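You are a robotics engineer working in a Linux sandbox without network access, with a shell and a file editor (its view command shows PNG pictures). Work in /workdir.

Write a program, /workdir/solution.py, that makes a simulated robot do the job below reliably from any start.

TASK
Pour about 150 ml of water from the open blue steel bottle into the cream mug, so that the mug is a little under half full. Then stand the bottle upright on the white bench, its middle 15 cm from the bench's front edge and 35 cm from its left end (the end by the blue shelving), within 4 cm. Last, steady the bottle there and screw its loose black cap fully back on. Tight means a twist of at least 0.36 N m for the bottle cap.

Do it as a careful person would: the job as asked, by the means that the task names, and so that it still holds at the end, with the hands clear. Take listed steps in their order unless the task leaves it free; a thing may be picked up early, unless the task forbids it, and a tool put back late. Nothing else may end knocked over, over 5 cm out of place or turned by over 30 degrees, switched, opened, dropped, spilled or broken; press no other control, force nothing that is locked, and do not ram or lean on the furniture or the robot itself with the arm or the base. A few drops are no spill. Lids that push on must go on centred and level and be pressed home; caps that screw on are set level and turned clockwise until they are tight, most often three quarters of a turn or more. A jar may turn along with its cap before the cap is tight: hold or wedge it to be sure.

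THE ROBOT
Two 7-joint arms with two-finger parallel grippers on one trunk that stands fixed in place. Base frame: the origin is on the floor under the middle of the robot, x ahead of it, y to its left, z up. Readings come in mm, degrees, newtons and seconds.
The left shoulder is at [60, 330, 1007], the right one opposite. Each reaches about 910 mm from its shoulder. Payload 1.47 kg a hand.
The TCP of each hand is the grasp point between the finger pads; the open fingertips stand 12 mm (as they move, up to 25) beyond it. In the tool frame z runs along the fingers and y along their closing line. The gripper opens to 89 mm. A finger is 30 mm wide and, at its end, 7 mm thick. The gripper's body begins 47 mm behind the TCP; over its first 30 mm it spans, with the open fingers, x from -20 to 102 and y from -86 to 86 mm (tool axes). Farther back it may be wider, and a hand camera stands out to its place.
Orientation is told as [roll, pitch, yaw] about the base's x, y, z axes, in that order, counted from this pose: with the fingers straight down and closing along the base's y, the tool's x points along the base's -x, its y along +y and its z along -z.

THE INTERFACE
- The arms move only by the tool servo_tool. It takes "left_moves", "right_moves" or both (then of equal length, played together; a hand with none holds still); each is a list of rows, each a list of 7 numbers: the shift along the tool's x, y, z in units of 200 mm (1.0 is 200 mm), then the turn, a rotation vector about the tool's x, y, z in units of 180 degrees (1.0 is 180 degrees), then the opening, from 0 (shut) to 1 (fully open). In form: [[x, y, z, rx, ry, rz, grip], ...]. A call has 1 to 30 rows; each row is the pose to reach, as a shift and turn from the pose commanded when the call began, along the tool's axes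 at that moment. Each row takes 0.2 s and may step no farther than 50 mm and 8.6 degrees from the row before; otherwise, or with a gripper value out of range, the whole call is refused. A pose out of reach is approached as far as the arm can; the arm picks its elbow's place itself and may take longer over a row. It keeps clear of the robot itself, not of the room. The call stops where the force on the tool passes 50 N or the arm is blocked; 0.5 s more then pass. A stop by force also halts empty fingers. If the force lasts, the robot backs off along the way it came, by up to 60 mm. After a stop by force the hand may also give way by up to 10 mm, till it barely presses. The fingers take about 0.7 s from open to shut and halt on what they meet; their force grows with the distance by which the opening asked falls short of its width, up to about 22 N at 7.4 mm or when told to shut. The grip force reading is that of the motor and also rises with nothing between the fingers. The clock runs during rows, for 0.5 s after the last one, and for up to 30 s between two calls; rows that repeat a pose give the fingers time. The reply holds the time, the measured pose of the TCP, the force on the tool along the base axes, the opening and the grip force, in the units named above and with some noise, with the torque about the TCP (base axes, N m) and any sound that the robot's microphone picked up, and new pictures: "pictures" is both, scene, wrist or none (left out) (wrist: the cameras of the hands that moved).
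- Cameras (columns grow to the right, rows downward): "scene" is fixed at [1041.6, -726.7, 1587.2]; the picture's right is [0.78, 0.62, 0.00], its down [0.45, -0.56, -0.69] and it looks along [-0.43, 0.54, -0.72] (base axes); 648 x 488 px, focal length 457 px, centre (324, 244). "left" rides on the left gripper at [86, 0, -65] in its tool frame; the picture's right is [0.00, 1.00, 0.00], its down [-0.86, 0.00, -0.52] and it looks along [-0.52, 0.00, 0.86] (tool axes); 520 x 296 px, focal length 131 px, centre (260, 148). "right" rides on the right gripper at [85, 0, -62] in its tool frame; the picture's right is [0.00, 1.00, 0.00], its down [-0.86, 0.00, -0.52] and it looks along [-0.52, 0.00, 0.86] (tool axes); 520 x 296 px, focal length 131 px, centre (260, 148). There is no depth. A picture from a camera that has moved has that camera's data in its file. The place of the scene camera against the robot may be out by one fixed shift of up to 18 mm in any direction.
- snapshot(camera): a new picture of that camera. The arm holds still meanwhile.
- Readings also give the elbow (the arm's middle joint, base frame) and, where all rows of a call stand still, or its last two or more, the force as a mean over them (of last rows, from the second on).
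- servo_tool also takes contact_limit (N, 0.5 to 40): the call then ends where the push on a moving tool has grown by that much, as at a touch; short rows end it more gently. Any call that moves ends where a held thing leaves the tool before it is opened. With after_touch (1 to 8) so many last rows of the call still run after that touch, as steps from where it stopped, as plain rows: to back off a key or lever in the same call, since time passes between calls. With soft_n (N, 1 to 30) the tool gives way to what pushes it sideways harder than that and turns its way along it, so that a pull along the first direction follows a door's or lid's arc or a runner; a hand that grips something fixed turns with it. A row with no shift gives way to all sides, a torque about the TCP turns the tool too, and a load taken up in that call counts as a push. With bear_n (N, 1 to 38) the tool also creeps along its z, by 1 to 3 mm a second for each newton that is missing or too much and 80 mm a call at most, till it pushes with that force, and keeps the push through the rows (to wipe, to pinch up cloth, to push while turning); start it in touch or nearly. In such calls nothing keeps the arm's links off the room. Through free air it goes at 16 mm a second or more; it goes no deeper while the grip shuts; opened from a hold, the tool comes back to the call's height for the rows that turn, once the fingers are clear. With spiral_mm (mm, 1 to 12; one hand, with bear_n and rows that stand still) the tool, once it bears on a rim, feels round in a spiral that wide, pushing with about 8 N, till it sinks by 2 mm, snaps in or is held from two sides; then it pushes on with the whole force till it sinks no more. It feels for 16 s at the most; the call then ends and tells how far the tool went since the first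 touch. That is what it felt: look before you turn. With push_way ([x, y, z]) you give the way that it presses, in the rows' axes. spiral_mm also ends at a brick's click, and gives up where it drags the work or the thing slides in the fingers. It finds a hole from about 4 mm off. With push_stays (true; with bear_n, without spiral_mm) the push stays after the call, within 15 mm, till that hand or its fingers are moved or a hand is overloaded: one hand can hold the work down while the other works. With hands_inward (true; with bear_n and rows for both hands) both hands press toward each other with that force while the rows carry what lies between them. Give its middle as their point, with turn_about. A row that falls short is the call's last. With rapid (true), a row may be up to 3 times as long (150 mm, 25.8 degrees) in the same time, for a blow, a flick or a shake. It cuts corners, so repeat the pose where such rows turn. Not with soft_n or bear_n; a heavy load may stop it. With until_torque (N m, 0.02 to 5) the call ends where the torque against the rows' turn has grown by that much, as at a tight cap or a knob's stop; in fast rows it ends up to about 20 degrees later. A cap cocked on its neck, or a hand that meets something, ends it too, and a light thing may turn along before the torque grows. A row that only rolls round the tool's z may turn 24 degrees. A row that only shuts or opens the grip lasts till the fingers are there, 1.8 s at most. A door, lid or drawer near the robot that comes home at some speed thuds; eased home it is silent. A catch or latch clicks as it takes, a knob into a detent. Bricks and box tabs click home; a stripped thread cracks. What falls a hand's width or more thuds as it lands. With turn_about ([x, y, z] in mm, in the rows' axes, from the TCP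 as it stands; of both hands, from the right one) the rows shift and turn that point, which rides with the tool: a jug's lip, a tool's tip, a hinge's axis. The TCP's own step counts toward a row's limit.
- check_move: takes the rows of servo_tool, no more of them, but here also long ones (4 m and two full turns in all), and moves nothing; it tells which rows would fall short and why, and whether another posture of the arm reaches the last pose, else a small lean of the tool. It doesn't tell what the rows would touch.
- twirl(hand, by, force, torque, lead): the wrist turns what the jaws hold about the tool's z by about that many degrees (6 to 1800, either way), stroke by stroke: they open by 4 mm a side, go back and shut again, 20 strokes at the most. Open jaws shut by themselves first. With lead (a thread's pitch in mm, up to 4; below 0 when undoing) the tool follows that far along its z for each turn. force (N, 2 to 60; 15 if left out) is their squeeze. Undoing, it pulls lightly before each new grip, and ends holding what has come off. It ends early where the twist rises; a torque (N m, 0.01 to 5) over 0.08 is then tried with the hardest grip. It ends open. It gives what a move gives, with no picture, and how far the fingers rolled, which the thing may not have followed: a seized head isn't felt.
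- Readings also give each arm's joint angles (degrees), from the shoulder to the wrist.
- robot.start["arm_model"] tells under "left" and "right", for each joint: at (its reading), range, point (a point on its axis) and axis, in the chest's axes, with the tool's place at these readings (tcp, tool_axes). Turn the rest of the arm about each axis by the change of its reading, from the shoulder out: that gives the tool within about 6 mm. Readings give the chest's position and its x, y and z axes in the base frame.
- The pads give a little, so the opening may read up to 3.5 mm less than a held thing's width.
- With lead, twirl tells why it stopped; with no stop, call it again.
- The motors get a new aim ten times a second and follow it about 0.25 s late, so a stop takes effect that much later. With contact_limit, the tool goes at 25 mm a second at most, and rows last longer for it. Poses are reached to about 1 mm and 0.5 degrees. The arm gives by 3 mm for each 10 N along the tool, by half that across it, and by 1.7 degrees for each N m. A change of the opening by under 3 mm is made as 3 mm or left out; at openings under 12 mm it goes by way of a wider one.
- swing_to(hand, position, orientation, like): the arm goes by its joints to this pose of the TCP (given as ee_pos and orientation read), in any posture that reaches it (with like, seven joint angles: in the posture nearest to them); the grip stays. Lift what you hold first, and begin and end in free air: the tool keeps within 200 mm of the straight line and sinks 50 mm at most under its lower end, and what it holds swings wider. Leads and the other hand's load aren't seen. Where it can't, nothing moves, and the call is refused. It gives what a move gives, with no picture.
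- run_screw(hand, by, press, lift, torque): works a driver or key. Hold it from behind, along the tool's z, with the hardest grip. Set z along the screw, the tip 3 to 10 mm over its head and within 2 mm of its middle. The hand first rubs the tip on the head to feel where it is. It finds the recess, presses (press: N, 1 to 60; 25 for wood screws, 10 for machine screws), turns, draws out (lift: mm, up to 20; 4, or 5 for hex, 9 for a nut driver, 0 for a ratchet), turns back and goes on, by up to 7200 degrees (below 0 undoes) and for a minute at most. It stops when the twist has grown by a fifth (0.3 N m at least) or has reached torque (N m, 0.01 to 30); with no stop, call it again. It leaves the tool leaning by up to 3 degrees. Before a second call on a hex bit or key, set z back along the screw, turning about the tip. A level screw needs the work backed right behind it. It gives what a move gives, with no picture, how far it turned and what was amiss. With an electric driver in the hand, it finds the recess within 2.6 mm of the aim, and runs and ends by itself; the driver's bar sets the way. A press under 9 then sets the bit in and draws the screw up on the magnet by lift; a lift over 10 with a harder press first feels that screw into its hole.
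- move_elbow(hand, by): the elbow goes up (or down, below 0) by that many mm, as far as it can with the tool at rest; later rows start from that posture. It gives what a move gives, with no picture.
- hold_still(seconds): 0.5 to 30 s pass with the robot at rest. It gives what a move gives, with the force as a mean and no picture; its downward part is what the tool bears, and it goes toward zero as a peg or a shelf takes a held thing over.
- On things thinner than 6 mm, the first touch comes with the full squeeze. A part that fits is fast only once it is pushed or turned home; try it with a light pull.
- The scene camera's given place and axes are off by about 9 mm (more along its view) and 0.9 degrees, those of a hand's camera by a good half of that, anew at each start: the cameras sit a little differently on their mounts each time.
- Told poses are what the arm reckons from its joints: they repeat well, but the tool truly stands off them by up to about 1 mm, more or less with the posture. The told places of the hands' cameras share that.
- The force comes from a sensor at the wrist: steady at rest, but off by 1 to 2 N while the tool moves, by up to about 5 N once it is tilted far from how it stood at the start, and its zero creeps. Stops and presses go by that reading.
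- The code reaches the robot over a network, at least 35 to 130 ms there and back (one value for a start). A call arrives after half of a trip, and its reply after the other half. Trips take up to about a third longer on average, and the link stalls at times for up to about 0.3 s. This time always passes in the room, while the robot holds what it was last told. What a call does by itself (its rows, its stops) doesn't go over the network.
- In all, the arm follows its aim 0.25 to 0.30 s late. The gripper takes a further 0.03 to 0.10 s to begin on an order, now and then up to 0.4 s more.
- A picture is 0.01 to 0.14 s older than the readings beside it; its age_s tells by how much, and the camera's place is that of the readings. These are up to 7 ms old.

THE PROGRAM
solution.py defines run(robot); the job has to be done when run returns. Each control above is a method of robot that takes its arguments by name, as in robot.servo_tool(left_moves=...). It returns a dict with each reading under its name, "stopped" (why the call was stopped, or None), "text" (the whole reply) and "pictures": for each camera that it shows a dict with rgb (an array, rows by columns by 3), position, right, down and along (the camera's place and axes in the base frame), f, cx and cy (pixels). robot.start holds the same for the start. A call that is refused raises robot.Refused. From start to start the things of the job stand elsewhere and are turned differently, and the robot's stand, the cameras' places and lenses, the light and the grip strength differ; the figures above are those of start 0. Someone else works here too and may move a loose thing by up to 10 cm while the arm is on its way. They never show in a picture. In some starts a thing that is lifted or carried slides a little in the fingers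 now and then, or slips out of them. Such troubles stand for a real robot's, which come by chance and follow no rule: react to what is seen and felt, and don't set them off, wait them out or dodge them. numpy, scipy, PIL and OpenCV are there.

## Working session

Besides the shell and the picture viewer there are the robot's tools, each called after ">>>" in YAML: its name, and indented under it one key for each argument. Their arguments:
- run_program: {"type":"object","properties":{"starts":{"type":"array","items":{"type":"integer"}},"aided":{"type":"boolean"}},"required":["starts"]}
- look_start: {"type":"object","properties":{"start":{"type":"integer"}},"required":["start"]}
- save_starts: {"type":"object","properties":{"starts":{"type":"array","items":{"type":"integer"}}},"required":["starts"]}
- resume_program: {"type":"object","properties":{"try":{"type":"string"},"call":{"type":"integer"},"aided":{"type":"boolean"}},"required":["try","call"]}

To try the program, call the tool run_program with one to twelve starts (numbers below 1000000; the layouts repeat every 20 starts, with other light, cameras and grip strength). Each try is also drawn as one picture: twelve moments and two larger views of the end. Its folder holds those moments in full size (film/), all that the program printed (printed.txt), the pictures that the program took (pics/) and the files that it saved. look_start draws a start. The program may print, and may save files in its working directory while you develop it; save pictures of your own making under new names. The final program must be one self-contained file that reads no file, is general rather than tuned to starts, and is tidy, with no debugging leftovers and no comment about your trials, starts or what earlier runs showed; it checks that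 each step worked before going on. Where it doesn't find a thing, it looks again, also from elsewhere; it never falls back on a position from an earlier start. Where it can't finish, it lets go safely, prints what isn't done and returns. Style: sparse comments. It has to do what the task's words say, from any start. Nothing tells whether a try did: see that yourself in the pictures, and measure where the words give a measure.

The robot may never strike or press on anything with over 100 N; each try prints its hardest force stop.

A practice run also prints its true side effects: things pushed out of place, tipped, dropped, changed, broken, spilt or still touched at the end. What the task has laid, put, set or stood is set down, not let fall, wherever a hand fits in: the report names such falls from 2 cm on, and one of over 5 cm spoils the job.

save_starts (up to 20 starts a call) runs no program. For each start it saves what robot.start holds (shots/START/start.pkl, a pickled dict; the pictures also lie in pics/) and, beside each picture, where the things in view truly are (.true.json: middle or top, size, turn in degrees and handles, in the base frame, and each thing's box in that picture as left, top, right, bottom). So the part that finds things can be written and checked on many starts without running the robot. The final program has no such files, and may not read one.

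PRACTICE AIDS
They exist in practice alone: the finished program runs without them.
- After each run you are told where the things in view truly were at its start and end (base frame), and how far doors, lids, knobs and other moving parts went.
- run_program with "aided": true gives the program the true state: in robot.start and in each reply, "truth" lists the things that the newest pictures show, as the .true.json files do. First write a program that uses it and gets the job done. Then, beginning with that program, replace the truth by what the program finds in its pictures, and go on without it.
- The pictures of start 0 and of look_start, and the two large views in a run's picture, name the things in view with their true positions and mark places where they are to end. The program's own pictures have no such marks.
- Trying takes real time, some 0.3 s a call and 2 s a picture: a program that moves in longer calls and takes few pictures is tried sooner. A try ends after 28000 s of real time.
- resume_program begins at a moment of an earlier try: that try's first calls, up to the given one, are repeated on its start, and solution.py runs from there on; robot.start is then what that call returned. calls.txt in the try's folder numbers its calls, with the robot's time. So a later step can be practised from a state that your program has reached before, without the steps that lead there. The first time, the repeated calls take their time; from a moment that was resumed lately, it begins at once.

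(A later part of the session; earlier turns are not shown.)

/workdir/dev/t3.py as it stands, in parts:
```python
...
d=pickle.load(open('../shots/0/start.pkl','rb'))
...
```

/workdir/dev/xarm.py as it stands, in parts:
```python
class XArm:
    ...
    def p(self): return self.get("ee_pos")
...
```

```bash
cd /workdir/dev; cat > t5.py <<'EOF'
import re,numpy as np
from scipy.optimize import least_squares
rows=[]
for l in open('../runs/004_start0/printed.txt'):
    m=re.match(r'([\d.]+) \[(.*?)\] \(.*, ([\d.]+)\) \[\s*(\S+)\s+(\S+)',l)
    if m: rows.append((float(m[3]),90+float(m[5]),[float(x) for x in m[2].split(',')]))
T=np.array([r[0] for r in rows]);TH=np.array([r[1] for r in rows]);F=np.array([r[2] for r in rows])
def table(R,r,z1,z2):
    z=np.arange(3.5,213,1.0); rad=np.interp(z,[0,z1,z2,213],[R,R,r,r])
    th=np.arange(40,126,1.0); H=np.arange(0,31,1.0)
    s,c=np.sin(np.radians(th))[:,None,None],np.cos(np.radians(th))[:,None,None]
    x=np.clip(((H[None,:,None]-r*s+(213-z)*c)/s)/rad,-1,1)
    return th,H,(rad**2*(np.pi/2+np.arcsin(x)+x*np.sqrt(1-x*x))).sum(-1)/1000
def sim(V0,k,n,tab):
    th,H,V=tab; ts=np.arange(T[0]-4,T[-1]+.1,0.1); a=TH[np.minimum(np.searchsorted(T+0.35,ts),len(T)-1)]
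    v=V0;out=[]
    for x in a:
        i=int(x-40);f=x-40-i; row=V[i]*(1-f)+V[i+1]*f
        v-=0.1*k*(np.interp(v,row,H)/6)**n; out.append(v)
    return np.interp(T[:,None]+np.array([-2.5,-1.45,-0.4]),ts,out)
def res(p,n):
    v=sim(p[0],p[1],n,table(p[2],18.5,150,188)); r=F+v*0.00981-p[3]
    return np.r_[r.mean(1)/0.13,((r-r.mean(1)[:,None])/0.015).ravel()]
for n in(1,1.5,2):
    s=least_squares(res,[345,10,36.5,0.5],args=(n,),diff_step=1e-3);print(n,s.x.round(2),s.cost)
    v=sim(s.x[0],s.x[1],n,table(s.x[2],18.5,150,188));print((s.fun[:len(T)]*.13).round(2))
th,H,V=table(36.5,18.5,150,188);print(dict(zip(th[::5],V[::5,0].round())))
EOF
python3 t5.py; sed -i '/^q=np.array(\[65.4/,/^print(q,\[43.2/d' t3.py; python3 t3.py | tail -22
```

```text
1 [337.4    6.93  34.88   0.41] 62.27149981113043
[-0.17  0.03  0.07  0.12  0.04 -0.04  0.05 -0.1   0.   -0.04  0.02  0.08
  0.22 -0.11  0.11  0.19  0.   -0.   -0.21 -0.09  0.09 -0.05 -0.03  0.05
  0.16 -0.28  0.03 -0.14 -0.26 -0.16 -0.04  0.01  0.03  0.22  0.01  0.2
 -0.02]
1.5 [338.98   5.09  34.02   0.42] 59.526793734443025
[-0.17  0.03  0.07  0.13  0.05 -0.04  0.05 -0.1   0.   -0.03  0.03  0.08
  0.22 -0.11  0.12  0.19 -0.01 -0.01 -0.2  -0.07  0.1  -0.05 -0.03  0.05
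  0.15 -0.27  0.03 -0.12 -0.24 -0.16 -0.05 -0.01  0.01  0.21 -0.    0.19
 -0.03]
2 [340.52   3.23  33.03   0.44] 57.29760014278431
[-0.16  0.03  0.07  0.13  0.05 -0.03  0.06 -0.1   0.01 -0.03  0.03  0.08
  0.23 -0.11  0.12  0.19 -0.01 -0.02 -0.21 -0.08  0.1  -0.05 -0.03  0.04
  0.16 -0.26  0.05 -0.1  -0.22 -0.15 -0.06 -0.02  0.    0.19 -0.02  0.18
 -0.04]
{np.float64(40.0): np.float64(719.0), np.float64(45.0): np.float64(714.0), np.float64(50.0): np.float64(706.0), np.float64(55.0): np.float64(692.0), np.float64(60.0): np.float64(671.0), np.float64(65.0): np.float64(641.0), np.float64(70.0): np.float64(595.0), np.float64(75.0): np.float64(517.0), np.float64(80.0): np.float64(392.0), np.float64(85.0): np.float64(256.0), np.float64(90.0): np.float64(129.0), np.float64(95.0): np.float64(33.0), np.float64(100.0): np.float64(5.0), np.float64(105.0): np.float64(0.0), np.float64(110.0): np.float64(0.0), np.float64(115.0): np.float64(0.0), np.float64(120.0): np.float64(0.0), np.float64(125.0): np.float64(0.0)}
[ 17.3  29.   15.8 110.7 -11.4  41.8 -30.3] [17.4, 29.0, 15.8, 110.8, -11.6, 41.8, -30.2]
[  -6.1   28.4   25.6   77.6  -12.2   76.7 -150.5] [-6.3, 28.6, 25.9, 77.9, -12.5, 76.5, -150.4]
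0 [ 86.6   0.3 -64.7] [-51.8   0.   85.6] [  0.1 100.    0.1] [ 85.1   0.1 -62.3] [-51.7   0.   85.6] [  0. 100.  -0.]
1 [ 86.5   0.3 -64.6] [-51.6  -0.2  85.6] [ -0.  100.    0.2] [ 86.1   0.  -65. ] [-51.7  -0.1  85.6] [  0.1 100.    0.1]
2 [ 86.2   0.2 -64.7] [-51.8  -0.   85.5] [ -0. 100.   0.] [ 86.3  -0.2 -65.1] [-51.9  -0.   85.5] [ -0.  100.    0.1]
3 [ 86.6  -0.1 -64.8] [-51.7   0.   85.6] [ -0. 100.  -0.] [ 86.4  -0.1 -65.2] [-51.7   0.1  85.6] [  0.  100.   -0.1]
4 [ 86.2   0.2 -64.8] [-51.8  -0.   85.5] [ -0. 100.   0.] [ 86.4   0.1 -64.9] [-51.8  -0.1  85.5] [ -0. 100.   0.]
5 [ 86.   -0.1 -65. ] [-51.6  -0.1  85.6] [  0.  100.    0.1] [ 86.3  -0.2 -65. ] [-51.7  -0.   85.6] [  0.1 100.    0. ]
6 [ 86.   -0.1 -65. ] [-51.6   0.1  85.7] [  0.1 100.   -0.1] [ 86.6   0.  -64.9] [-51.7   0.1  85.6] [  0.1 100.    0. ]
7 [ 86.3   0.1 -65.1] [-51.6  -0.   85.7] [  0.1 100.    0.1] [ 86.2   0.1 -64.9] [-51.6  -0.1  85.7] [ -0. 100.   0.]
8 [ 86.1   0.  -65. ] [-51.7   0.1  85.6] [  0.  100.   -0.1] [ 86.3  -0.2 -65. ] [-51.7   0.1  85.6] [  0.1 100.   -0.1]
9 [ 86.4   0.3 -64.9] [-51.7   0.1  85.6] [  0.  100.   -0.1] [ 86.3   0.5 -65. ] [-51.7   0.1  85.6] [ -0.  100.   -0.1]
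10 [ 85.9  -0.1 -64.7] [-51.7  -0.   85.6] [ -0. 100.   0.] [ 86.   -0.3 -64.9] [-51.7  -0.1  85.6] [ -0.1 100.   -0. ]
11 [ 86.6   0.3 -64.8] [-51.6   0.1  85.6] [  0.1 100.   -0. ] [ 86.3   0.4 -64.9] [-51.7   0.   85.6] [  0. 100.   0.]
12 [ 86.1   0.  -64.8] [-51.8  -0.   85.6] [ -0. 100.   0.] [ 86.6  -0.1 -64.7] [-51.8   0.   85.5] [  0. 100.   0.]
13 [ 86.6  -0.1 -65.1] [-51.7  -0.1  85.6] [ -0.1 100.   -0. ] [ 86.6   0.1 -64.9] [-51.7  -0.1  85.6] [ -0.1 100.    0. ]
14 [ 86.2   0.2 -64.9] [-51.8   0.1  85.6] [ -0.1 100.   -0.1] [ 86.1  -0.  -65.1] [-51.8   0.   85.6] [ -0.1 100.   -0. ]
15 [ 86.3   0.1 -64.8] [-51.7  -0.   85.6] [ -0.1 100.   -0. ] [ 86.1   0.  -64.9] [-51.7  -0.1  85.6] [ -0.1 100.    0. ]
16 [ 86.5   0.3 -64.8] [-51.8  -0.1  85.6] [ -0.1 100.    0. ] [ 86.5   0.2 -64.8] [-51.8  -0.1  85.5] [ -0.1 100.    0.1]
17 [ 86.3   0.2 -65.1] [-51.6  -0.1  85.6] [ -0.  100.    0.1] [ 86.2   0.1 -65.2] [-51.6  -0.1  85.6] [ -0.1 100.    0. ]
18 [ 86.5  -0.4 -64.3] [-51.7   0.1  85.6] [  0.1 100.   -0.1] [ 86.5   0.2 -64.5] [-51.6   0.   85.7] [ -0.  100.   -0.1]
19 [ 86.3   0.4 -64.7] [-51.6   0.1  85.6] [  0.  100.   -0.1] [ 86.2  -0.1 -65.2] [-51.6   0.1  85.6] [ -0.  100.   -0.1]
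```

```bash
cd /workdir; ls; ls dev runs; cat dev/base.py; cat dev/xarm.py; cat dev/mk.sh
```

```text
dev
pics
runs
shots
solution.py
start0
dev:
base.py
e1.py
e2.py
e3.py
e4.py
e5.py
e6.py
e7.py
e8.py
mk.sh
t1.py
t2.py
t3.py
t4.py
t5.py
xarm.py

runs:
002_start16
003_start0
004_start0
005_start0
006_start0
007_start0
008_start0
009_start0
010_start0
import math
import numpy as np
import cv2
from scipy.spatial.transform import Rotation as Rot
from scipy.optimize import least_squares

UP = np.array([0.0, 0.0, 1.0])
FINGERS_DOWN = np.diag([-1.0, 1.0, -1.0])

def rotvec(v):
    return Rot.from_rotvec(v).as_matrix()

def turn(axis, deg):
    return rotvec(np.asarray(axis, float) * math.radians(deg))

def logrot(R):
    return Rot.from_matrix(R).as_rotvec()

def heading(deg):
    return np.array([math.cos(math.radians(deg)), math.sin(math.radians(deg)), 0.0])

def from_rpy(rpy):
    return Rot.from_euler("xyz", rpy, degrees=True).as_matrix() @ FINGERS_DOWN

def to_rpy(R):
    import warnings
    with warnings.catch_warnings():
        warnings.simplefilter("ignore")
        return [float(a) for a in Rot.from_matrix(R @ FINGERS_DOWN).as_euler("xyz", degrees=True)]

def side_axes(az):
    z = heading(az)
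    return np.column_stack([UP, np.cross(z, UP), z])

def down_axes(yaw):
    return turn(UP, yaw) @ FINGERS_DOWN

class Kin:
    def __init__(self, model, chest):
        self.at = np.array(model["at"], float)
        ax = np.array(model["axis"], float)
        self.axis = ax / np.linalg.norm(ax, axis=1)[:, None]
        self.point = np.array(model["point"], float) + chest
        self.lo, self.hi = np.array(model["range"], float).T
        self.tcp = np.array(model["tcp"], float) + chest
        u, _, vt = np.linalg.svd(np.array(model["tool_axes"], float).T)
        self.axes = u @ vt
        self.K = np.array([[[0, -a[2], a[1]], [a[2], 0, -a[0]], [-a[1], a[0], 0]] for a in self.axis])
        self.KK = self.K @ self.K

    def fk(self, q):
        d = np.radians(np.asarray(q, float) - self.at)
        J = np.eye(3) + np.sin(d)[:, None, None] * self.K + (1 - np.cos(d))[:, None, None] * self.KK
        R, t = np.eye(3), np.zeros(3)
        pts, axs = np.empty((7, 3)), np.empty((7, 3))
        for i in range(7):
            pts[i] = R @ self.point[i] + t
            axs[i] = R @ self.axis[i]
            R = R @ J[i]
            t = pts[i] - R @ self.point[i]
        return R @ self.tcp + t, R @ self.axes, pts, axs

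    def ik(self, p, R, q, steps=60):
        q = np.array(q, float)
        for _ in range(steps):
            tp, tR, pts, axs = self.fk(q)
            e = np.r_[(p - tp) / 300, logrot(R @ tR.T)]
            n = np.linalg.norm(e)
            if n < 1e-3:
                return q
            J = np.vstack([np.cross(axs, tp - pts).T / 300, axs.T])
            dq = J.T @ np.linalg.solve(J @ J.T + 1e-3 * np.eye(6), e * min(1, 0.5 / n))
            q = np.clip(q + np.degrees(dq), self.lo, self.hi)
        return None
class XArm:
    def __init__(self, robot, hand, st):
        self.r, self.h, self.st = robot, hand, st
        self.kin = Kin(robot.start["arm_model"][hand], np.array([0,0,1007.0])) if "arm_model" in robot.start else None
        self.grip = 1.0
    def get(self, k): return np.array(self.st["last"][self.h + "_" + k], float)
    @property
    def p(self): return self.get("ee_pos")
    @property
    def R(self): return from_rpy(self.get("orientation"))
    @property
    def q(self): return self.get("joint angles")
    def rows(self, poses, grip=None):
        p0, R0 = self.p, self.R
        g = self.grip if grip is None else grip
        return [[*(R0.T @ (p - p0) / 200), *(logrot(R0.T @ R) / np.pi), g] for p, R in poses]
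    def servo(self, rows, **kw):
        rows = [[float(v) for v in r] for r in rows]
        o = self.r.servo_tool(**{self.h + "_moves": rows}, **kw)
        self.st["last"] = o
        self.grip = rows[-1][6]
        return o
    def line(self, p, R=None, mm=30, deg=6, **kw):
        R = self.R if R is None else R
        p = np.array(p, float)
        while True:
            p0, R0 = self.p, self.R
            w = logrot(R0.T @ R)
            n = max(1, math.ceil(max(np.linalg.norm(p - p0) / mm, np.degrees(np.linalg.norm(w)) / deg)))
            poses = [(p0 + (p - p0) * i / n, R0 @ rotvec(w * i / n)) for i in range(1, min(n, 30) + 1)]
            k2 = dict(kw)
            if n > 30: k2.pop("pictures", None)
            o = self.servo(self.rows(poses), **k2)
            if n <= 30 or o["stopped"]: return o
    def setgrip(self, g, **kw):
        return self.servo([[0]*6 + [g]] * 2, **kw)
    def swing(self, p, R, like=None):
        kw = {} if like is None else {"like": [float(v) for v in like]}
        o = self.r.swing_to(hand=self.h, position=[float(v) for v in p], orientation=to_rpy(R), **kw)
        self.st["last"] = o
        return o
    def still(self, s):
        o = self.r.hold_still(seconds=s); self.st["last"] = o
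        return o
    def show(self, tag=""):
        o = self.st["last"]; h = self.h
        print(tag, "t", o["time"], "p", o[h+"_ee_pos"], "rpy", o[h+"_orientation"], "F", o[h+"_force"], "M", o[h+"_wrist_torque"], "gap", o[h+"_finger_gap"], o[h+"_grasp_force"], "q", o[h+"_joint angles"], o["stopped"] or "")

def cam_down(az, t=0):
    return side_axes(az) @ turn(UP, 180) @ turn([0, 1, 0], t)
def truth(o, name):
    for t in o.get("truth", []):
        if t["name"] == name: return t
def best_q(k, P, R, n=60, sign=None):
    rng = np.random.default_rng(0); best = []
    for i in range(n):
        q = k.ik(np.array(P), R, rng.uniform(k.lo, k.hi) * 0.7)
        if q is not None:
            p, R_, pts, axs = k.fk(q)
            if pts[3][2] > 1050 and pts[4][2] > 850 and q[1] > -30 and abs(q[0]) < 120: best.append((min(np.minimum(q - k.lo, k.hi - q)), q))
    best.sort(key=lambda b: -b[0])
    return best[0][1]
#!/bin/bash
cd /workdir/dev; cat base.py xarm.py "$@" > ../solution.py
```

```bash
cd /workdir; cat dev/t5.py; for i in 4 5 6 7 8; do echo "--- e$i"; cat dev/e$i.py; done
```

```text
import re,numpy as np
from scipy.optimize import least_squares
rows=[]
for l in open('../runs/004_start0/printed.txt'):
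    m=re.match(r'([\d.]+) \[(.*?)\] \(.*, ([\d.]+)\) \[\s*(\S+)\s+(\S+)',l)
    if m: rows.append((float(m[3]),90+float(m[5]),[float(x) for x in m[2].split(',')]))
T=np.array([r[0] for r in rows]);TH=np.array([r[1] for r in rows]);F=np.array([r[2] for r in rows])
def table(R,r,z1,z2):
    z=np.arange(3.5,213,1.0); rad=np.interp(z,[0,z1,z2,213],[R,R,r,r])
    th=np.arange(40,126,1.0); H=np.arange(0,31,1.0)
    s,c=np.sin(np.radians(th))[:,None,None],np.cos(np.radians(th))[:,None,None]
    x=np.clip(((H[None,:,None]-r*s+(213-z)*c)/s)/rad,-1,1)
    return th,H,(rad**2*(np.pi/2+np.arcsin(x)+x*np.sqrt(1-x*x))).sum(-1)/1000
def sim(V0,k,n,tab):
    th,H,V=tab; ts=np.arange(T[0]-4,T[-1]+.1,0.1); a=TH[np.minimum(np.searchsorted(T+0.35,ts),len(T)-1)]
    v=V0;out=[]
    for x in a:
        i=int(x-40);f=x-40-i; row=V[i]*(1-f)+V[i+1]*f
        v-=0.1*k*(np.interp(v,row,H)/6)**n; out.append(v)
    return np.interp(T[:,None]+np.array([-2.5,-1.45,-0.4]),ts,out)
def res(p,n):
    v=sim(p[0],p[1],n,table(p[2],18.5,150,188)); r=F+v*0.00981-p[3]
    return np.r_[r.mean(1)/0.13,((r-r.mean(1)[:,None])/0.015).ravel()]
for n in(1,1.5,2):
    s=least_squares(res,[345,10,36.5,0.5],args=(n,),diff_step=1e-3);print(n,s.x.round(2),s.cost)
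    v=sim(s.x[0],s.x[1],n,table(s.x[2],18.5,150,188));print((s.fun[:len(T)]*.13).round(2))
th,H,V=table(36.5,18.5,150,188);print(dict(zip(th[::5],V[::5,0].round())))
--- e4
def run(robot):
    st = {"last": robot.start}
    A = XArm(robot, "right", st); A.grip = 0
    def test(name, step, n, rep=10, still=3, alt=True):
        w = []; ang = []
        R0 = A.R; p0 = A.p
        for i in range(rep):
            s = (1 if i % 2 else -1) if alt else (1 if i < rep/2 else -1)
            rows = [[v * s * (j + 1) for v in step] + [0] for j in range(n)]
            o = A.servo(rows + [rows[-1]] * still)
            w.append(o["right_mean force"] if "right_mean force" in o else o["right_force"])
            ang.append(round(float(np.degrees(logrot(R0.T @ A.R))[2]), 2) if step[5] else round(A.p[2] - p0[2], 1))
        w = np.array(w)
        print(name, n, "dsd", (np.diff(w, axis=0).std(0)).round(3), w[:, 2].tolist(), ang)
    for deg, n in [(0.1, 10), (0.2, 10), (0.3, 1), (0.3, 5), (0.5, 1), (0.5, 4), (0.8, 1), (1.2, 1), (0.05, 25)]:
        test("rz%.2f" % deg, [0,0,0,0,0,deg/180], n)
    test("rz0.3 on", [0,0,0,0,0,0.3/180], 1, 16, alt=False)
    for mm, n in [(0.2, 10), (0.4, 5), (0.8, 1), (1.2, 1)]:
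        test("x%.2f" % mm, [mm/200,0,0,0,0,0], n)
--- e5
def run(robot):
    st = {"last": robot.start}
    A = XArm(robot, "right", st); A.grip = 0; L = XArm(robot, "left", st)
    def tr(cam="scene"):
        o = robot.snapshot(camera=cam)
        for n in ("steel water bottle", "bottle cap"): print("   ", truth(o, n))
        return o
    # cap first
    L.line([570, 100 + 150, 1150], down_axes(0))
    az = 45; R = cam_down(az); G = np.array([650, 200, 878.0])
    L.line([400, 350, 1150], down_axes(0))
    A.line(G + 60 * UP, R); A.line(G + 8 * UP, R); A.show("over")
    A.line(G - 8 * UP, R, mm=2, contact_limit=3); A.show("down")
    A.setgrip(1); A.show("open")
    A.line(G - 90 * heading(az), R); A.line(G - 90 * heading(az) + 150 * UP, R); A.line([350, -250, 1100], R)
    tr()
    C = np.array([570, 100, 778.0])
    L.line([500, 150, 1100], down_axes(-40)); L.line(C + 280 * UP, down_axes(-40))
    L.line(C + 40 * UP, down_axes(-40), pictures="wrist"); L.show("above cap")
    L.setgrip(0.7, pictures="wrist")
    L.line(C - 30 * UP + 35 * UP, down_axes(-40), pictures="wrist"); L.show("low")
    L.line(C - 15 * UP, down_axes(-40), mm=2, contact_limit=3); L.show("touch at 0.7")
    L.line(L.p + 6 * UP, down_axes(-40)); L.show("up")
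    L.setgrip(0, pictures="wrist"); L.show("grip")
    L.line(C + 30 * UP, down_axes(-40), pictures="wrist"); L.show("lift"); tr()
    L.line(C + 280 * UP, down_axes(-40)); L.line([520, 280, 1080], down_axes(-40)); tr("left")
    A.line(G - 90 * heading(az) + 150 * UP, R); A.line(G - 90 * heading(az), R); A.line(G, R, mm=15, contact_limit=5); A.setgrip(0); A.show("steady")
    tr()
    N = np.array([650, 200, 973.0])
    L.line(N + 50 * UP, down_axes(-40), pictures="both"); L.show("over neck")
    L.line(N + 25 * UP, down_axes(-40), pictures="wrist"); L.show("over neck")
--- e6
def run(robot):
    st = {"last": robot.start}
    A = XArm(robot, "right", st); L = XArm(robot, "left", st)
    def tr(cam="scene"):
        o = robot.snapshot(camera=cam)
        for n in ("steel water bottle", "bottle cap"): print("   ", truth(o, n))
        return o
    az = 45; R = cam_down(az); G = np.array([650, 200, 878.0])
    C = np.array([521, 42, 778.0]); Y = down_axes(110)
    L.swing(C + 290 * UP, Y, [50, 10, 0, 90, 0, 80, 0]); L.show("swing")
    L.line(C + 120 * UP, Y, pictures="wrist")
    L.line(C + 50 * UP, Y, pictures="wrist"); L.show("above cap")
    L.setgrip(0.7, pictures="wrist")
    L.line(C + 9 * UP, Y, pictures="wrist"); L.show("low")
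    L.setgrip(0, pictures="wrist"); L.show("grip")
    L.line(C + 40 * UP, Y, pictures="wrist"); L.show("lift"); tr()
    L.line(C + 280 * UP, Y); L.line([560, 260, 1080], Y); tr("left")
    A.line(G - 90 * heading(az) + 150 * UP, R); A.line(G - 90 * heading(az), R); A.line(G, R, mm=15, contact_limit=5); A.setgrip(0); A.show("steady")
    tr()
    N = np.array([649.5, 199.5, 973.0])
    L.line(N + 70 * UP, Y, pictures="both"); L.show("over neck")
    L.line(N + 35 * UP, Y, pictures="wrist"); L.show("over neck")
    L.line(N - 5 * UP, Y, mm=1.5, contact_limit=4, pictures="both"); L.show("touch"); A.show("other"); tr()
    for i in range(10):
        o = L.servo([[0,0,0,0,0,-10*(j+1)/180,0] for j in range(2)] if i == 0 else [[0,0,0,0,0,10*(j+1)/180,0] for j in range(3)], bear_n=5, until_torque=0.25); L.show("turn")
        if o["stopped"]: break
    print(o["text"]); tr()
--- e7
def run(robot):
    st = {"last": robot.start}
    A = XArm(robot, "right", st); L = XArm(robot, "left", st); A.grip = 0; L.grip = 0
    def tr(cam="scene"):
        o = robot.snapshot(camera=cam)
        for n in ("steel water bottle", "bottle cap"): print("   ", truth(o, n))
        return o
    L.show("start")
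    for i in range(3):
        o = st["last"] = robot.twirl(hand="left", by=720, force=20, torque=0.6, lead=4)
        L.show("twirl"); A.show("other"); print([l for l in o["text"].split("\n") if not l.startswith(("left_", "right_", "chest"))], {k: v for k, v in o.items() if not k.startswith(("left_", "right_", "chest", "text", "truth"))}); tr()
    L.setgrip(0); L.show("grip")
    for i in range(14):
        o = L.servo([[0,0,0,0,0,2/180,0]] * 3); L.show("turn"); print("      other", o["right_wrist_torque"])
    tr()
--- e8
def run(robot):
    st = {"last": robot.start}
    A = XArm(robot, "right", st); L = XArm(robot, "left", st); A.grip = 0; L.grip = 0
    def tr(cam="left"):
        o = robot.snapshot(camera=cam)
        print("       ", [(t["centre"], t.get("tilt")) for t in (truth(o, n) for n in ("steel water bottle", "bottle cap")) if t])
    N = np.array([650.3, 199.2, 973.0]); Y = down_axes(110)
    for spiral in (0, 5):
      for off in [(0,0),(1.5,0),(0,1.5),(3,0),(0,3),(-3,0),(0,-4.5)]:
        P = N + Y @ [off[0], off[1], 0]
        L.line(P + 31 * UP, Y); L.still(0.5); L.line(P + 31 * UP, Y)
        p0 = L.p
        kw = {"spiral_mm": spiral} if spiral else {}
        t0 = st["last"]["time"]
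        o = L.servo([[0]*7] * 12, bear_n=6, **kw)
        print(spiral, off, (Y.T @ (p0 - N)).round(1), "->", (Y.T @ (L.p - N)).round(1), o["left_force"], o["left_wrist_torque"], round(o["time"] - t0, 1), o["stopped"], [l for l in o["text"].split("\n") if not l.startswith(("left_", "right_", "chest", "time"))])
        tr()
        L.line(L.p + 18 * UP, Y, mm=5)
```

```bash
cd /workdir; python3 -c "
import pickle,json,numpy as np
s=pickle.load(open('shots/0/start.pkl','rb'))
print(s.keys())
print(json.dumps(s['arm_model']))
print({k:v for k,v in s['pictures']['left'].items() if k!='rgb'})
print(s['text'])
"; ls shots/0 shots/0/*; cat shots/0/pics/*scene.true.json | head -c 3000; ls runs/010_start0 runs/010_start0/*|head -50
```

```text
dict_keys(['stopped', 'text', 'time', 'left_ee_pos', 'left_orientation', 'left_force', 'left_wrist_torque', 'left_finger_gap', 'left_grasp_force', 'left_joint angles', 'left_elbow', 'right_ee_pos', 'right_orientation', 'right_force', 'right_wrist_torque', 'right_finger_gap', 'right_grasp_force', 'right_joint angles', 'right_elbow', 'chest position', 'chest axes', 'pictures', 'arm_model'])
{"left": {"at": [49.7, -25.98, -14.66, 116.06, -6.36, 89.11, -143.41], "range": [[-175.0, 175.0], [-116.0, 118.0], [-175.0, 175.0], [-3.0, 181.0], [-175.0, 175.0], [-95.0, 178.0], [-175.0, 175.0]], "point": [[60.0, 330.0, 0.0], [60.0, 330.0, 0.0], [-23.0, 427.9, 263.4], [16.7, 401.6, 285.6], [297.8, 203.9, 357.7], [297.8, 203.9, 357.7], [358.9, 158.6, 260.8]], "axis": [[0.0, 0.0, -1.0], [0.7627, 0.6468, 0.0], [0.2833, -0.334, -0.899], [0.5907, 0.7993, -0.1108], [-0.8032, 0.5956, 0.0143], [0.5956, 0.8033, -0.0001], [-0.0009, 0.0008, 1.0]], "slides": [false, false, false, false, false, false, false], "tcp": [359.0, 158.4, 111.0], "tool_axes": [[-1.0, -0.0006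, -0.0009], [-0.0006, 1.0, -0.0008], [0.0009, -0.0008, -1.0]]}, "right": {"at": [65.95, -24.41, -24.95, 100.23, -10.26, 101.98, -139.15], "range": [[-175.0, 175.0], [-116.0, 118.0], [-175.0, 175.0], [-3.0, 181.0], [-175.0, 175.0], [-95.0, 178.0], [-175.0, 175.0]], "point": [[60.0, -330.0, 0.0], [60.0, -330.0, 0.0], [10.7, -440.6, 266.8], [48.5, -410.0, 286.5], [299.1, -211.6, 432.0], [299.1, -211.6, 432.0], [356.5, -161.9, 335.0]], "axis": [[0.0, 0.0, 1.0], [-0.9132, 0.4075, 0.0], [-0.1684, -0.3774, 0.9106], [-0.6715, 0.7202, 0.1743], [0.74, 0.6399, 0.2071], [-0.6541, 0.7564, 0.0001], [-0.0004, -0.0002, -1.0]], "slides": [false, false, false, false, false, false, false], "tcp": [356.5, -162.0, 185.2], "tool_axes": [[-1.0, 0.0, 0.0004], [0.0, 1.0, -0.0002], [-0.0004, -0.0002, -1.0]]}}
{'position': array([ 272.4,  158.5, 1182.7]), 'right': array([-9.e-04,  1.e+00, -6.e-04]), 'down': array([0.8556, 0.0011, 0.5177]), 'along': array([ 0.5178, -0.    , -0.8556]), 'f': 130.9, 'cx': 260.0, 'cy': 148.0, 'age_s': 0.02}
time: 0.0
left_ee_pos: [359.0, 158.2, 1118.0]
left_orientation: [0.0, 0.0, 0.0]
left_force: [0.0, 0.0, 0.0]
left_wrist_torque: [0.0, 0.0, 0.0]
left_finger_gap: 88.8
left_grasp_force: 0.0
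left_joint angles: [49.7, -26.0, -14.7, 116.1, -6.4, 89.1, -143.4]
left_elbow: [17.1, 401.9, 1293.0]
right_ee_pos: [356.4, -161.9, 1192.3]
right_orientation: [0.0, 0.0, 0.0]
right_force: [0.0, 0.0, 0.0]
right_wrist_torque: [0.0, 0.0, 0.0]
right_finger_gap: 88.8
right_grasp_force: 0.1
right_joint angles: [66.0, -24.4, -24.9, 100.2, -10.3, 102.0, -139.1]
right_elbow: [48.1, -410.1, 1293.0]
chest position: [0.1, -0.1, 1006.8]
chest axes: [[1.0, -0.0002, 0.0], [0.0002, 1.0, 0.0], [0.0, 0.0, 1.0]]
shots/0/start.pkl

shots/0:
pics
start.pkl

shots/0/pics:
000_left.json
000_left.png
000_left.true.json
000_right.json
000_right.png
000_right.true.json
000_scene.json
000_scene.png
000_scene.true.json
{"time_s": 0.0, "things": [{"name": "steel water bottle", "centre": [591.0, -17.0, 866.0], "size": [76.0, 76.0, 213.0], "yaw": 102.0, "tilt": 0, "foot_top_z": [760.0, 973.0], "box": [343, 154, 378, 237]}, {"name": "mug", "centre": [576.0, -208.0, 807.0], "size": [116.0, 78.0, 95.0], "yaw": -16.0, "tilt": 0, "foot_top_z": [760.0, 855.0], "handles": [[628.0, -223.0, 815.0]], "box": [282, 224, 322, 276]}, {"name": "white bench front", "top": [635.0, -20.0, 760.0], "size": [1100.0, 230.0], "yaw": -90.0}, {"name": "bottle cap", "centre": [570.0, 100.0, 769.0], "size": [46.0, 46.0, 18.0], "yaw": -90.0, "tilt": 0, "foot_top_z": [760.0, 778.0], "box": [376, 190, 386, 206]}]}runs/010_start0/calls.txt
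runs/010_start0/film.png
runs/010_start0/printed.txt
runs/010_start0/solution.py

runs/010_start0:
calls.txt
film
film.png
pics
printed.txt
solution.py

runs/010_start0/film:
00_68s.png
01_78s.png
02_89s.png
03_101s.png
04_113s.png
05_127s.png
06_135s.png
07_150s.png
08_182s.png
09_206s.png
10_238s.png
11_254s.png

runs/010_start0/pics:
076_left.json
076_left.png
082_left.json
082_left.png
089_left.json
089_left.png
096_left.json
096_left.png
103_left.json
103_left.png
110_left.json
110_left.png
117_left.json
117_left.png
124_left.json
124_left.png
132_left.json
132_left.png
139_left.json
139_left.png
146_left.json
146_left.png
```

View /workdir/start0/pics/000_scene.png

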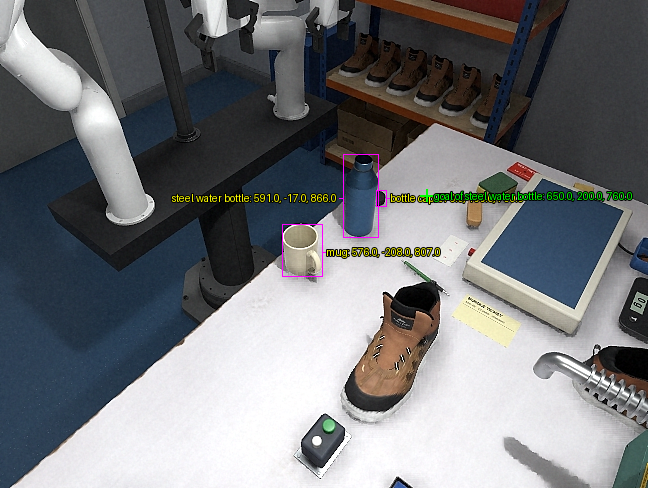

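```bash
cd /workdir; cat > dev/lay.py <<'E'
import pickle,json,glob,numpy as np
def load(i):
    s=pickle.load(open(f'/workdir/shots/{i}/start.pkl','rb'))
    T={}
    for f in sorted(glob.glob(f'/workdir/shots/{i}/pics/*.true.json')):
        for t in json.load(open(f))['things']: T[t['name']]=t
    return s,T
def bench(T):
    b=T['white bench front']; a=np.radians(b['yaw']); v=np.array([np.cos(a),np.sin(a),0]); u=np.array([-v[1],v[0],0])
    c=np.array(b['top'])-135*u-570*v
    return c,u,v
if __name__=='__main__':
  for i in range(20):
    s,T=load(i); c,u,v=bench(T)
    print(i,'corner',c[:2].round(),'goal',(c+150*u+350*v)[:2].round(),'bottle',T['steel water bottle']['centre'][:2],'mug',T['mug']['centre'][:2],T['mug']['yaw'],'cap',T['bottle cap']['centre'][:2],'L',s['left_ee_pos'],'R',s['right_ee_pos'], s['chest position'])
E
python3 dev/lay.py; cat runs/004_start0/solution.py | tail -40
```

```text
0 corner [500. 550.] goal [650. 200.] bottle [591.0, -17.0] mug [576.0, -208.0] -16.0 cap [570.0, 100.0] L [359.0, 158.2, 1118.0] R [356.4, -161.9, 1192.3] [0.1, -0.1, 1006.8]
1 corner [500. 500.] goal [650. 150.] bottle [618.0, -125.0] mug [681.0, -431.0] -3.0 cap [570.0, 50.0] L [458.0, 67.1, 1169.8] R [319.3, -227.0, 1149.1] [0.1, 0.1, 1007.1]
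2 corner [450. 550.] goal [600. 200.] bottle [632.0, 78.0] mug [555.0, -202.0] -30.0 cap [520.0, 100.0] L [337.8, 198.2, 1118.1] R [365.4, -141.1, 1198.3] [-0.1, -0.0, 1007.1]
3 corner [500. 550.] goal [650. 200.] bottle [645.0, -23.0] mug [660.0, -174.0] -39.0 cap [570.0, 100.0] L [360.6, 153.2, 1107.8] R [371.3, -123.5, 1140.8] [-0.2, 0.2, 1006.8]
    for i in range(n):
        q = k.ik(np.array(P), R, rng.uniform(k.lo, k.hi) * 0.7)
        if q is not None:
            p, R_, pts, axs = k.fk(q)
            if pts[3][2] > 1050 and pts[4][2] > 850 and q[1] > -30 and abs(q[0]) < 120: best.append((min(np.minimum(q - k.lo, k.hi - q)), q))
    best.sort(key=lambda b: -b[0])
    return best[0][1]
def run(robot):
    st = {"last": robot.start}
    A = XArm(robot, "right", st); L = XArm(robot, "left", st); A.grip = 0
    az = 50; R0 = cam_down(az); d = heading(az - 90); M = np.array([576, -208, 855.0])
    def pose(th):
        s, c = math.sin(math.radians(th)), math.cos(math.radians(th))
        a = s * d + c * UP; n = c * d - s * UP
        h = max(30, 213 * c + 19 * s + 15 - 95, 130 + 95 * c - 19 * s - 95 - 10)
        back = 15 + max(0, 45 - th) * 1.6
        return M - back * d + h * UP - 95 * a - 19 * n, R0 @ turn(UP, th)
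    def W(s=1.0):
        o = A.still(s); return o["right_mean force"], o["right_wrist_torque"], o["time"]
    print("up", W(2))
    L.swing([560, 0, 1130], turn(UP, -50) @ turn([0,1,0], -15) @ FINGERS_DOWN); L.show("look")
    p, R = pose(0)
    A.line([p[0], p[1], A.p[2]], R); A.line(p, R); A.show("pre")
    w0 = W(2); print("w0", w0)
    A.servo(A.rows([pose(t) for t in range(3, 46, 3)])); A.show("45")
    robot.snapshot(camera="scene"); robot.snapshot(camera="left")
    th = 45; w1 = W(2); print(th, w1)
    while th < 110:
        th += 3 if th < 66 else 1.5
        o = A.servo(A.rows([pose(th)]*1))
        ws = [W(0.5) for _ in range(3)]
        print(th, [w[0][2] for w in ws], ws[-1], A.get("orientation"), o.get("sound"))
        if ws[-1][0][2] - w1[0][2] > 0.1:
            o = robot.snapshot(camera="scene"); robot.snapshot(camera="left")
        if ws[-1][0][2] - w1[0][2] > 1.35: break
    print(o["text"]); print(o.get("truth")[:2])
    for i in range(4): print(W(2))
    A.servo(A.rows([pose(t) for t in np.linspace(th, 0, 30)])); A.show("back")
    print("w", W(2))
    robot.snapshot(camera="scene"); o = robot.snapshot(camera="left"); print(o.get("truth")[:3])Traceback (most recent call last):
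  File "/workdir/dev/lay.py", line 15, in <module>
    print(i,'corner',c[:2].round(),'goal',(c+150*u+350*v)[:2].round(),'bottle',T['steel water bottle']['centre'][:2],'mug',T['mug']['centre'][:2],T['mug']['yaw'],'cap',T['bottle cap']['centre'][:2],'L',s['left_ee_pos'],'R',s['right_ee_pos'], s['chest position'])
                                                                                                                                                                        ~^^^^^^^^^^^^^^
KeyError: 'bottle cap'
```

```bash
cd /workdir; python3 - <<'E'
import re
s=open('dev/lay.py').read()
s=s.replace("    return s,T\n","    if 'bottle cap' not in T:\n        c,u,v=bench(T); T['bottle cap']={'centre':list(c+70*u+450*v+[0,0,9])}\n    return s,T\n")
open('dev/lay.py','w').write(s)
E
python3 dev/lay.py
```

```text
0 corner [500. 550.] goal [650. 200.] bottle [591.0, -17.0] mug [576.0, -208.0] -16.0 cap [570.0, 100.0] L [359.0, 158.2, 1118.0] R [356.4, -161.9, 1192.3] [0.1, -0.1, 1006.8]
1 corner [500. 500.] goal [650. 150.] bottle [618.0, -125.0] mug [681.0, -431.0] -3.0 cap [570.0, 50.0] L [458.0, 67.1, 1169.8] R [319.3, -227.0, 1149.1] [0.1, 0.1, 1007.1]
2 corner [450. 550.] goal [600. 200.] bottle [632.0, 78.0] mug [555.0, -202.0] -30.0 cap [520.0, 100.0] L [337.8, 198.2, 1118.1] R [365.4, -141.1, 1198.3] [-0.1, -0.0, 1007.1]
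3 corner [500. 550.] goal [650. 200.] bottle [645.0, -23.0] mug [660.0, -174.0] -39.0 cap [570.0, 100.0] L [360.6, 153.2, 1107.8] R [371.3, -123.5, 1140.8] [-0.2, 0.2, 1006.8]
4 corner [550. 500.] goal [700. 150.] bottle [775.0, -38.0] mug [677.0, -182.0] 96.0 cap [np.float64(620.0), np.float64(50.0)] L [354.0, 167.9, 1194.0] R [358.4, -157.8, 1162.4] [0.1, -0.1, 1006.9]
5 corner [550. 550.] goal [700. 200.] bottle [782.0, 44.0] mug [622.0, -129.0] 29.0 cap [np.float64(620.0), np.float64(100.0)] L [364.2, 142.6, 1161.0] R [380.3, -93.0, 1132.5] [-0.1, 0.0, 1007.1]
6 corner [500. 500.] goal [650. 150.] bottle [564.0, -194.0] mug [666.0, -200.0] 89.0 cap [np.float64(570.0), np.float64(50.0)] L [387.4, 59.0, 1208.9] R [349.7, -176.2, 1170.0] [-0.1, 0.2, 1007.0]
7 corner [550. 600.] goal [700. 250.] bottle [592.0, -77.0] mug [756.0, 98.0] 71.0 cap [np.float64(620.0), np.float64(150.0)] L [348.2, 178.9, 1174.7] R [374.7, -114.6, 1183.5] [0.2, 0.0, 1007.1]
8 corner [450. 550.] goal [600. 200.] bottle [519.0, 1.0] mug [513.0, -269.0] -154.0 cap [520.0, 100.0] L [345.8, 183.9, 1112.8] R [375.0, -113.9, 1121.3] [0.0, 0.1, 1006.9]
9 corner [500. 550.] goal [650. 200.] bottle [720.0, -141.0] mug [688.0, -435.0] -142.0 cap [570.0, 100.0] L [381.0, 90.6, 1179.1] R [354.4, -167.1, 1117.3] [0.2, -0.2, 1007.1]
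10 corner [500. 600.] goal [650. 250.] bottle [638.0, -61.0] mug [644.0, -201.0] 168.0 cap [570.0, 150.0] L [367.4, 134.8, 1153.0] R [374.3, -114.4, 1211.4] [0.1, 0.0, 1007.1]
11 corner [500. 550.] goal [650. 200.] bottle [606.0, -52.0] mug [721.0, -200.0] 88.0 cap [np.float64(570.0), np.float64(100.0)] L [349.0, 176.6, 1199.3] R [345.3, -184.8, 1121.6] [-0.1, -0.0, 1007.0]
12 corner [500. 550.] goal [650. 200.] bottle [662.0, 56.0] mug [556.0, -268.0] 56.0 cap [570.0, 100.0] L [364.5, 143.3, 1126.8] R [374.0, -117.0, 1142.9] [0.0, 0.2, 1006.8]
13 corner [450. 500.] goal [600. 150.] bottle [633.0, -191.0] mug [509.0, -178.0] -4.0 cap [520.0, 50.0] L [381.2, 87.9, 1174.5] R [335.8, -201.7, 1141.9] [0.1, -0.0, 1007.0]
14 corner [500. 550.] goal [650. 200.] bottle [575.0, 231.0] mug [613.0, -12.0] 31.0 cap [570.0, 100.0] L [372.5, 274.7, 1118.0] R [458.2, -71.0, 1145.9] [0.1, -0.1, 1006.9]
15 corner [450. 550.] goal [600. 200.] bottle [488.0, -119.0] mug [654.0, -278.0] 87.0 cap [520.0, 100.0] L [383.9, 77.1, 1161.0] R [349.7, -176.1, 1174.6] [0.0, -0.0, 1007.1]
16 corner [708.  71.] goal [ 566. -283.] bottle [334.0, -383.0] mug [142.0, -794.0] -161.0 cap [438.0, -297.0] L [315.6, -55.9, 1164.2] R [384.4, -512.7, 1125.8] [-0.1, 0.2, 1007.2]
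17 corner [450. 550.] goal [600. 200.] bottle [662.0, 136.0] mug [575.0, -120.0] 28.0 cap [520.0, 100.0] L [339.2, 196.8, 1155.7] R [372.0, -122.3, 1196.3] [0.1, 0.2, 1007.0]
18 corner [550. 500.] goal [700. 150.] bottle [608.0, -182.0] mug [707.0, -307.0] -2.0 cap [np.float64(620.0), np.float64(50.0)] L [383.5, 79.1, 1170.7] R [319.5, -226.8, 1205.5] [0.1, -0.1, 1007.1]
19 corner [450. 500.] goal [600. 150.] bottle [629.0, 42.0] mug [567.0, -361.0] -120.0 cap [520.0, 50.0] L [369.3, 129.9, 1160.2] R [372.9, -119.1, 1112.4] [0.1, -0.0, 1007.1]
```

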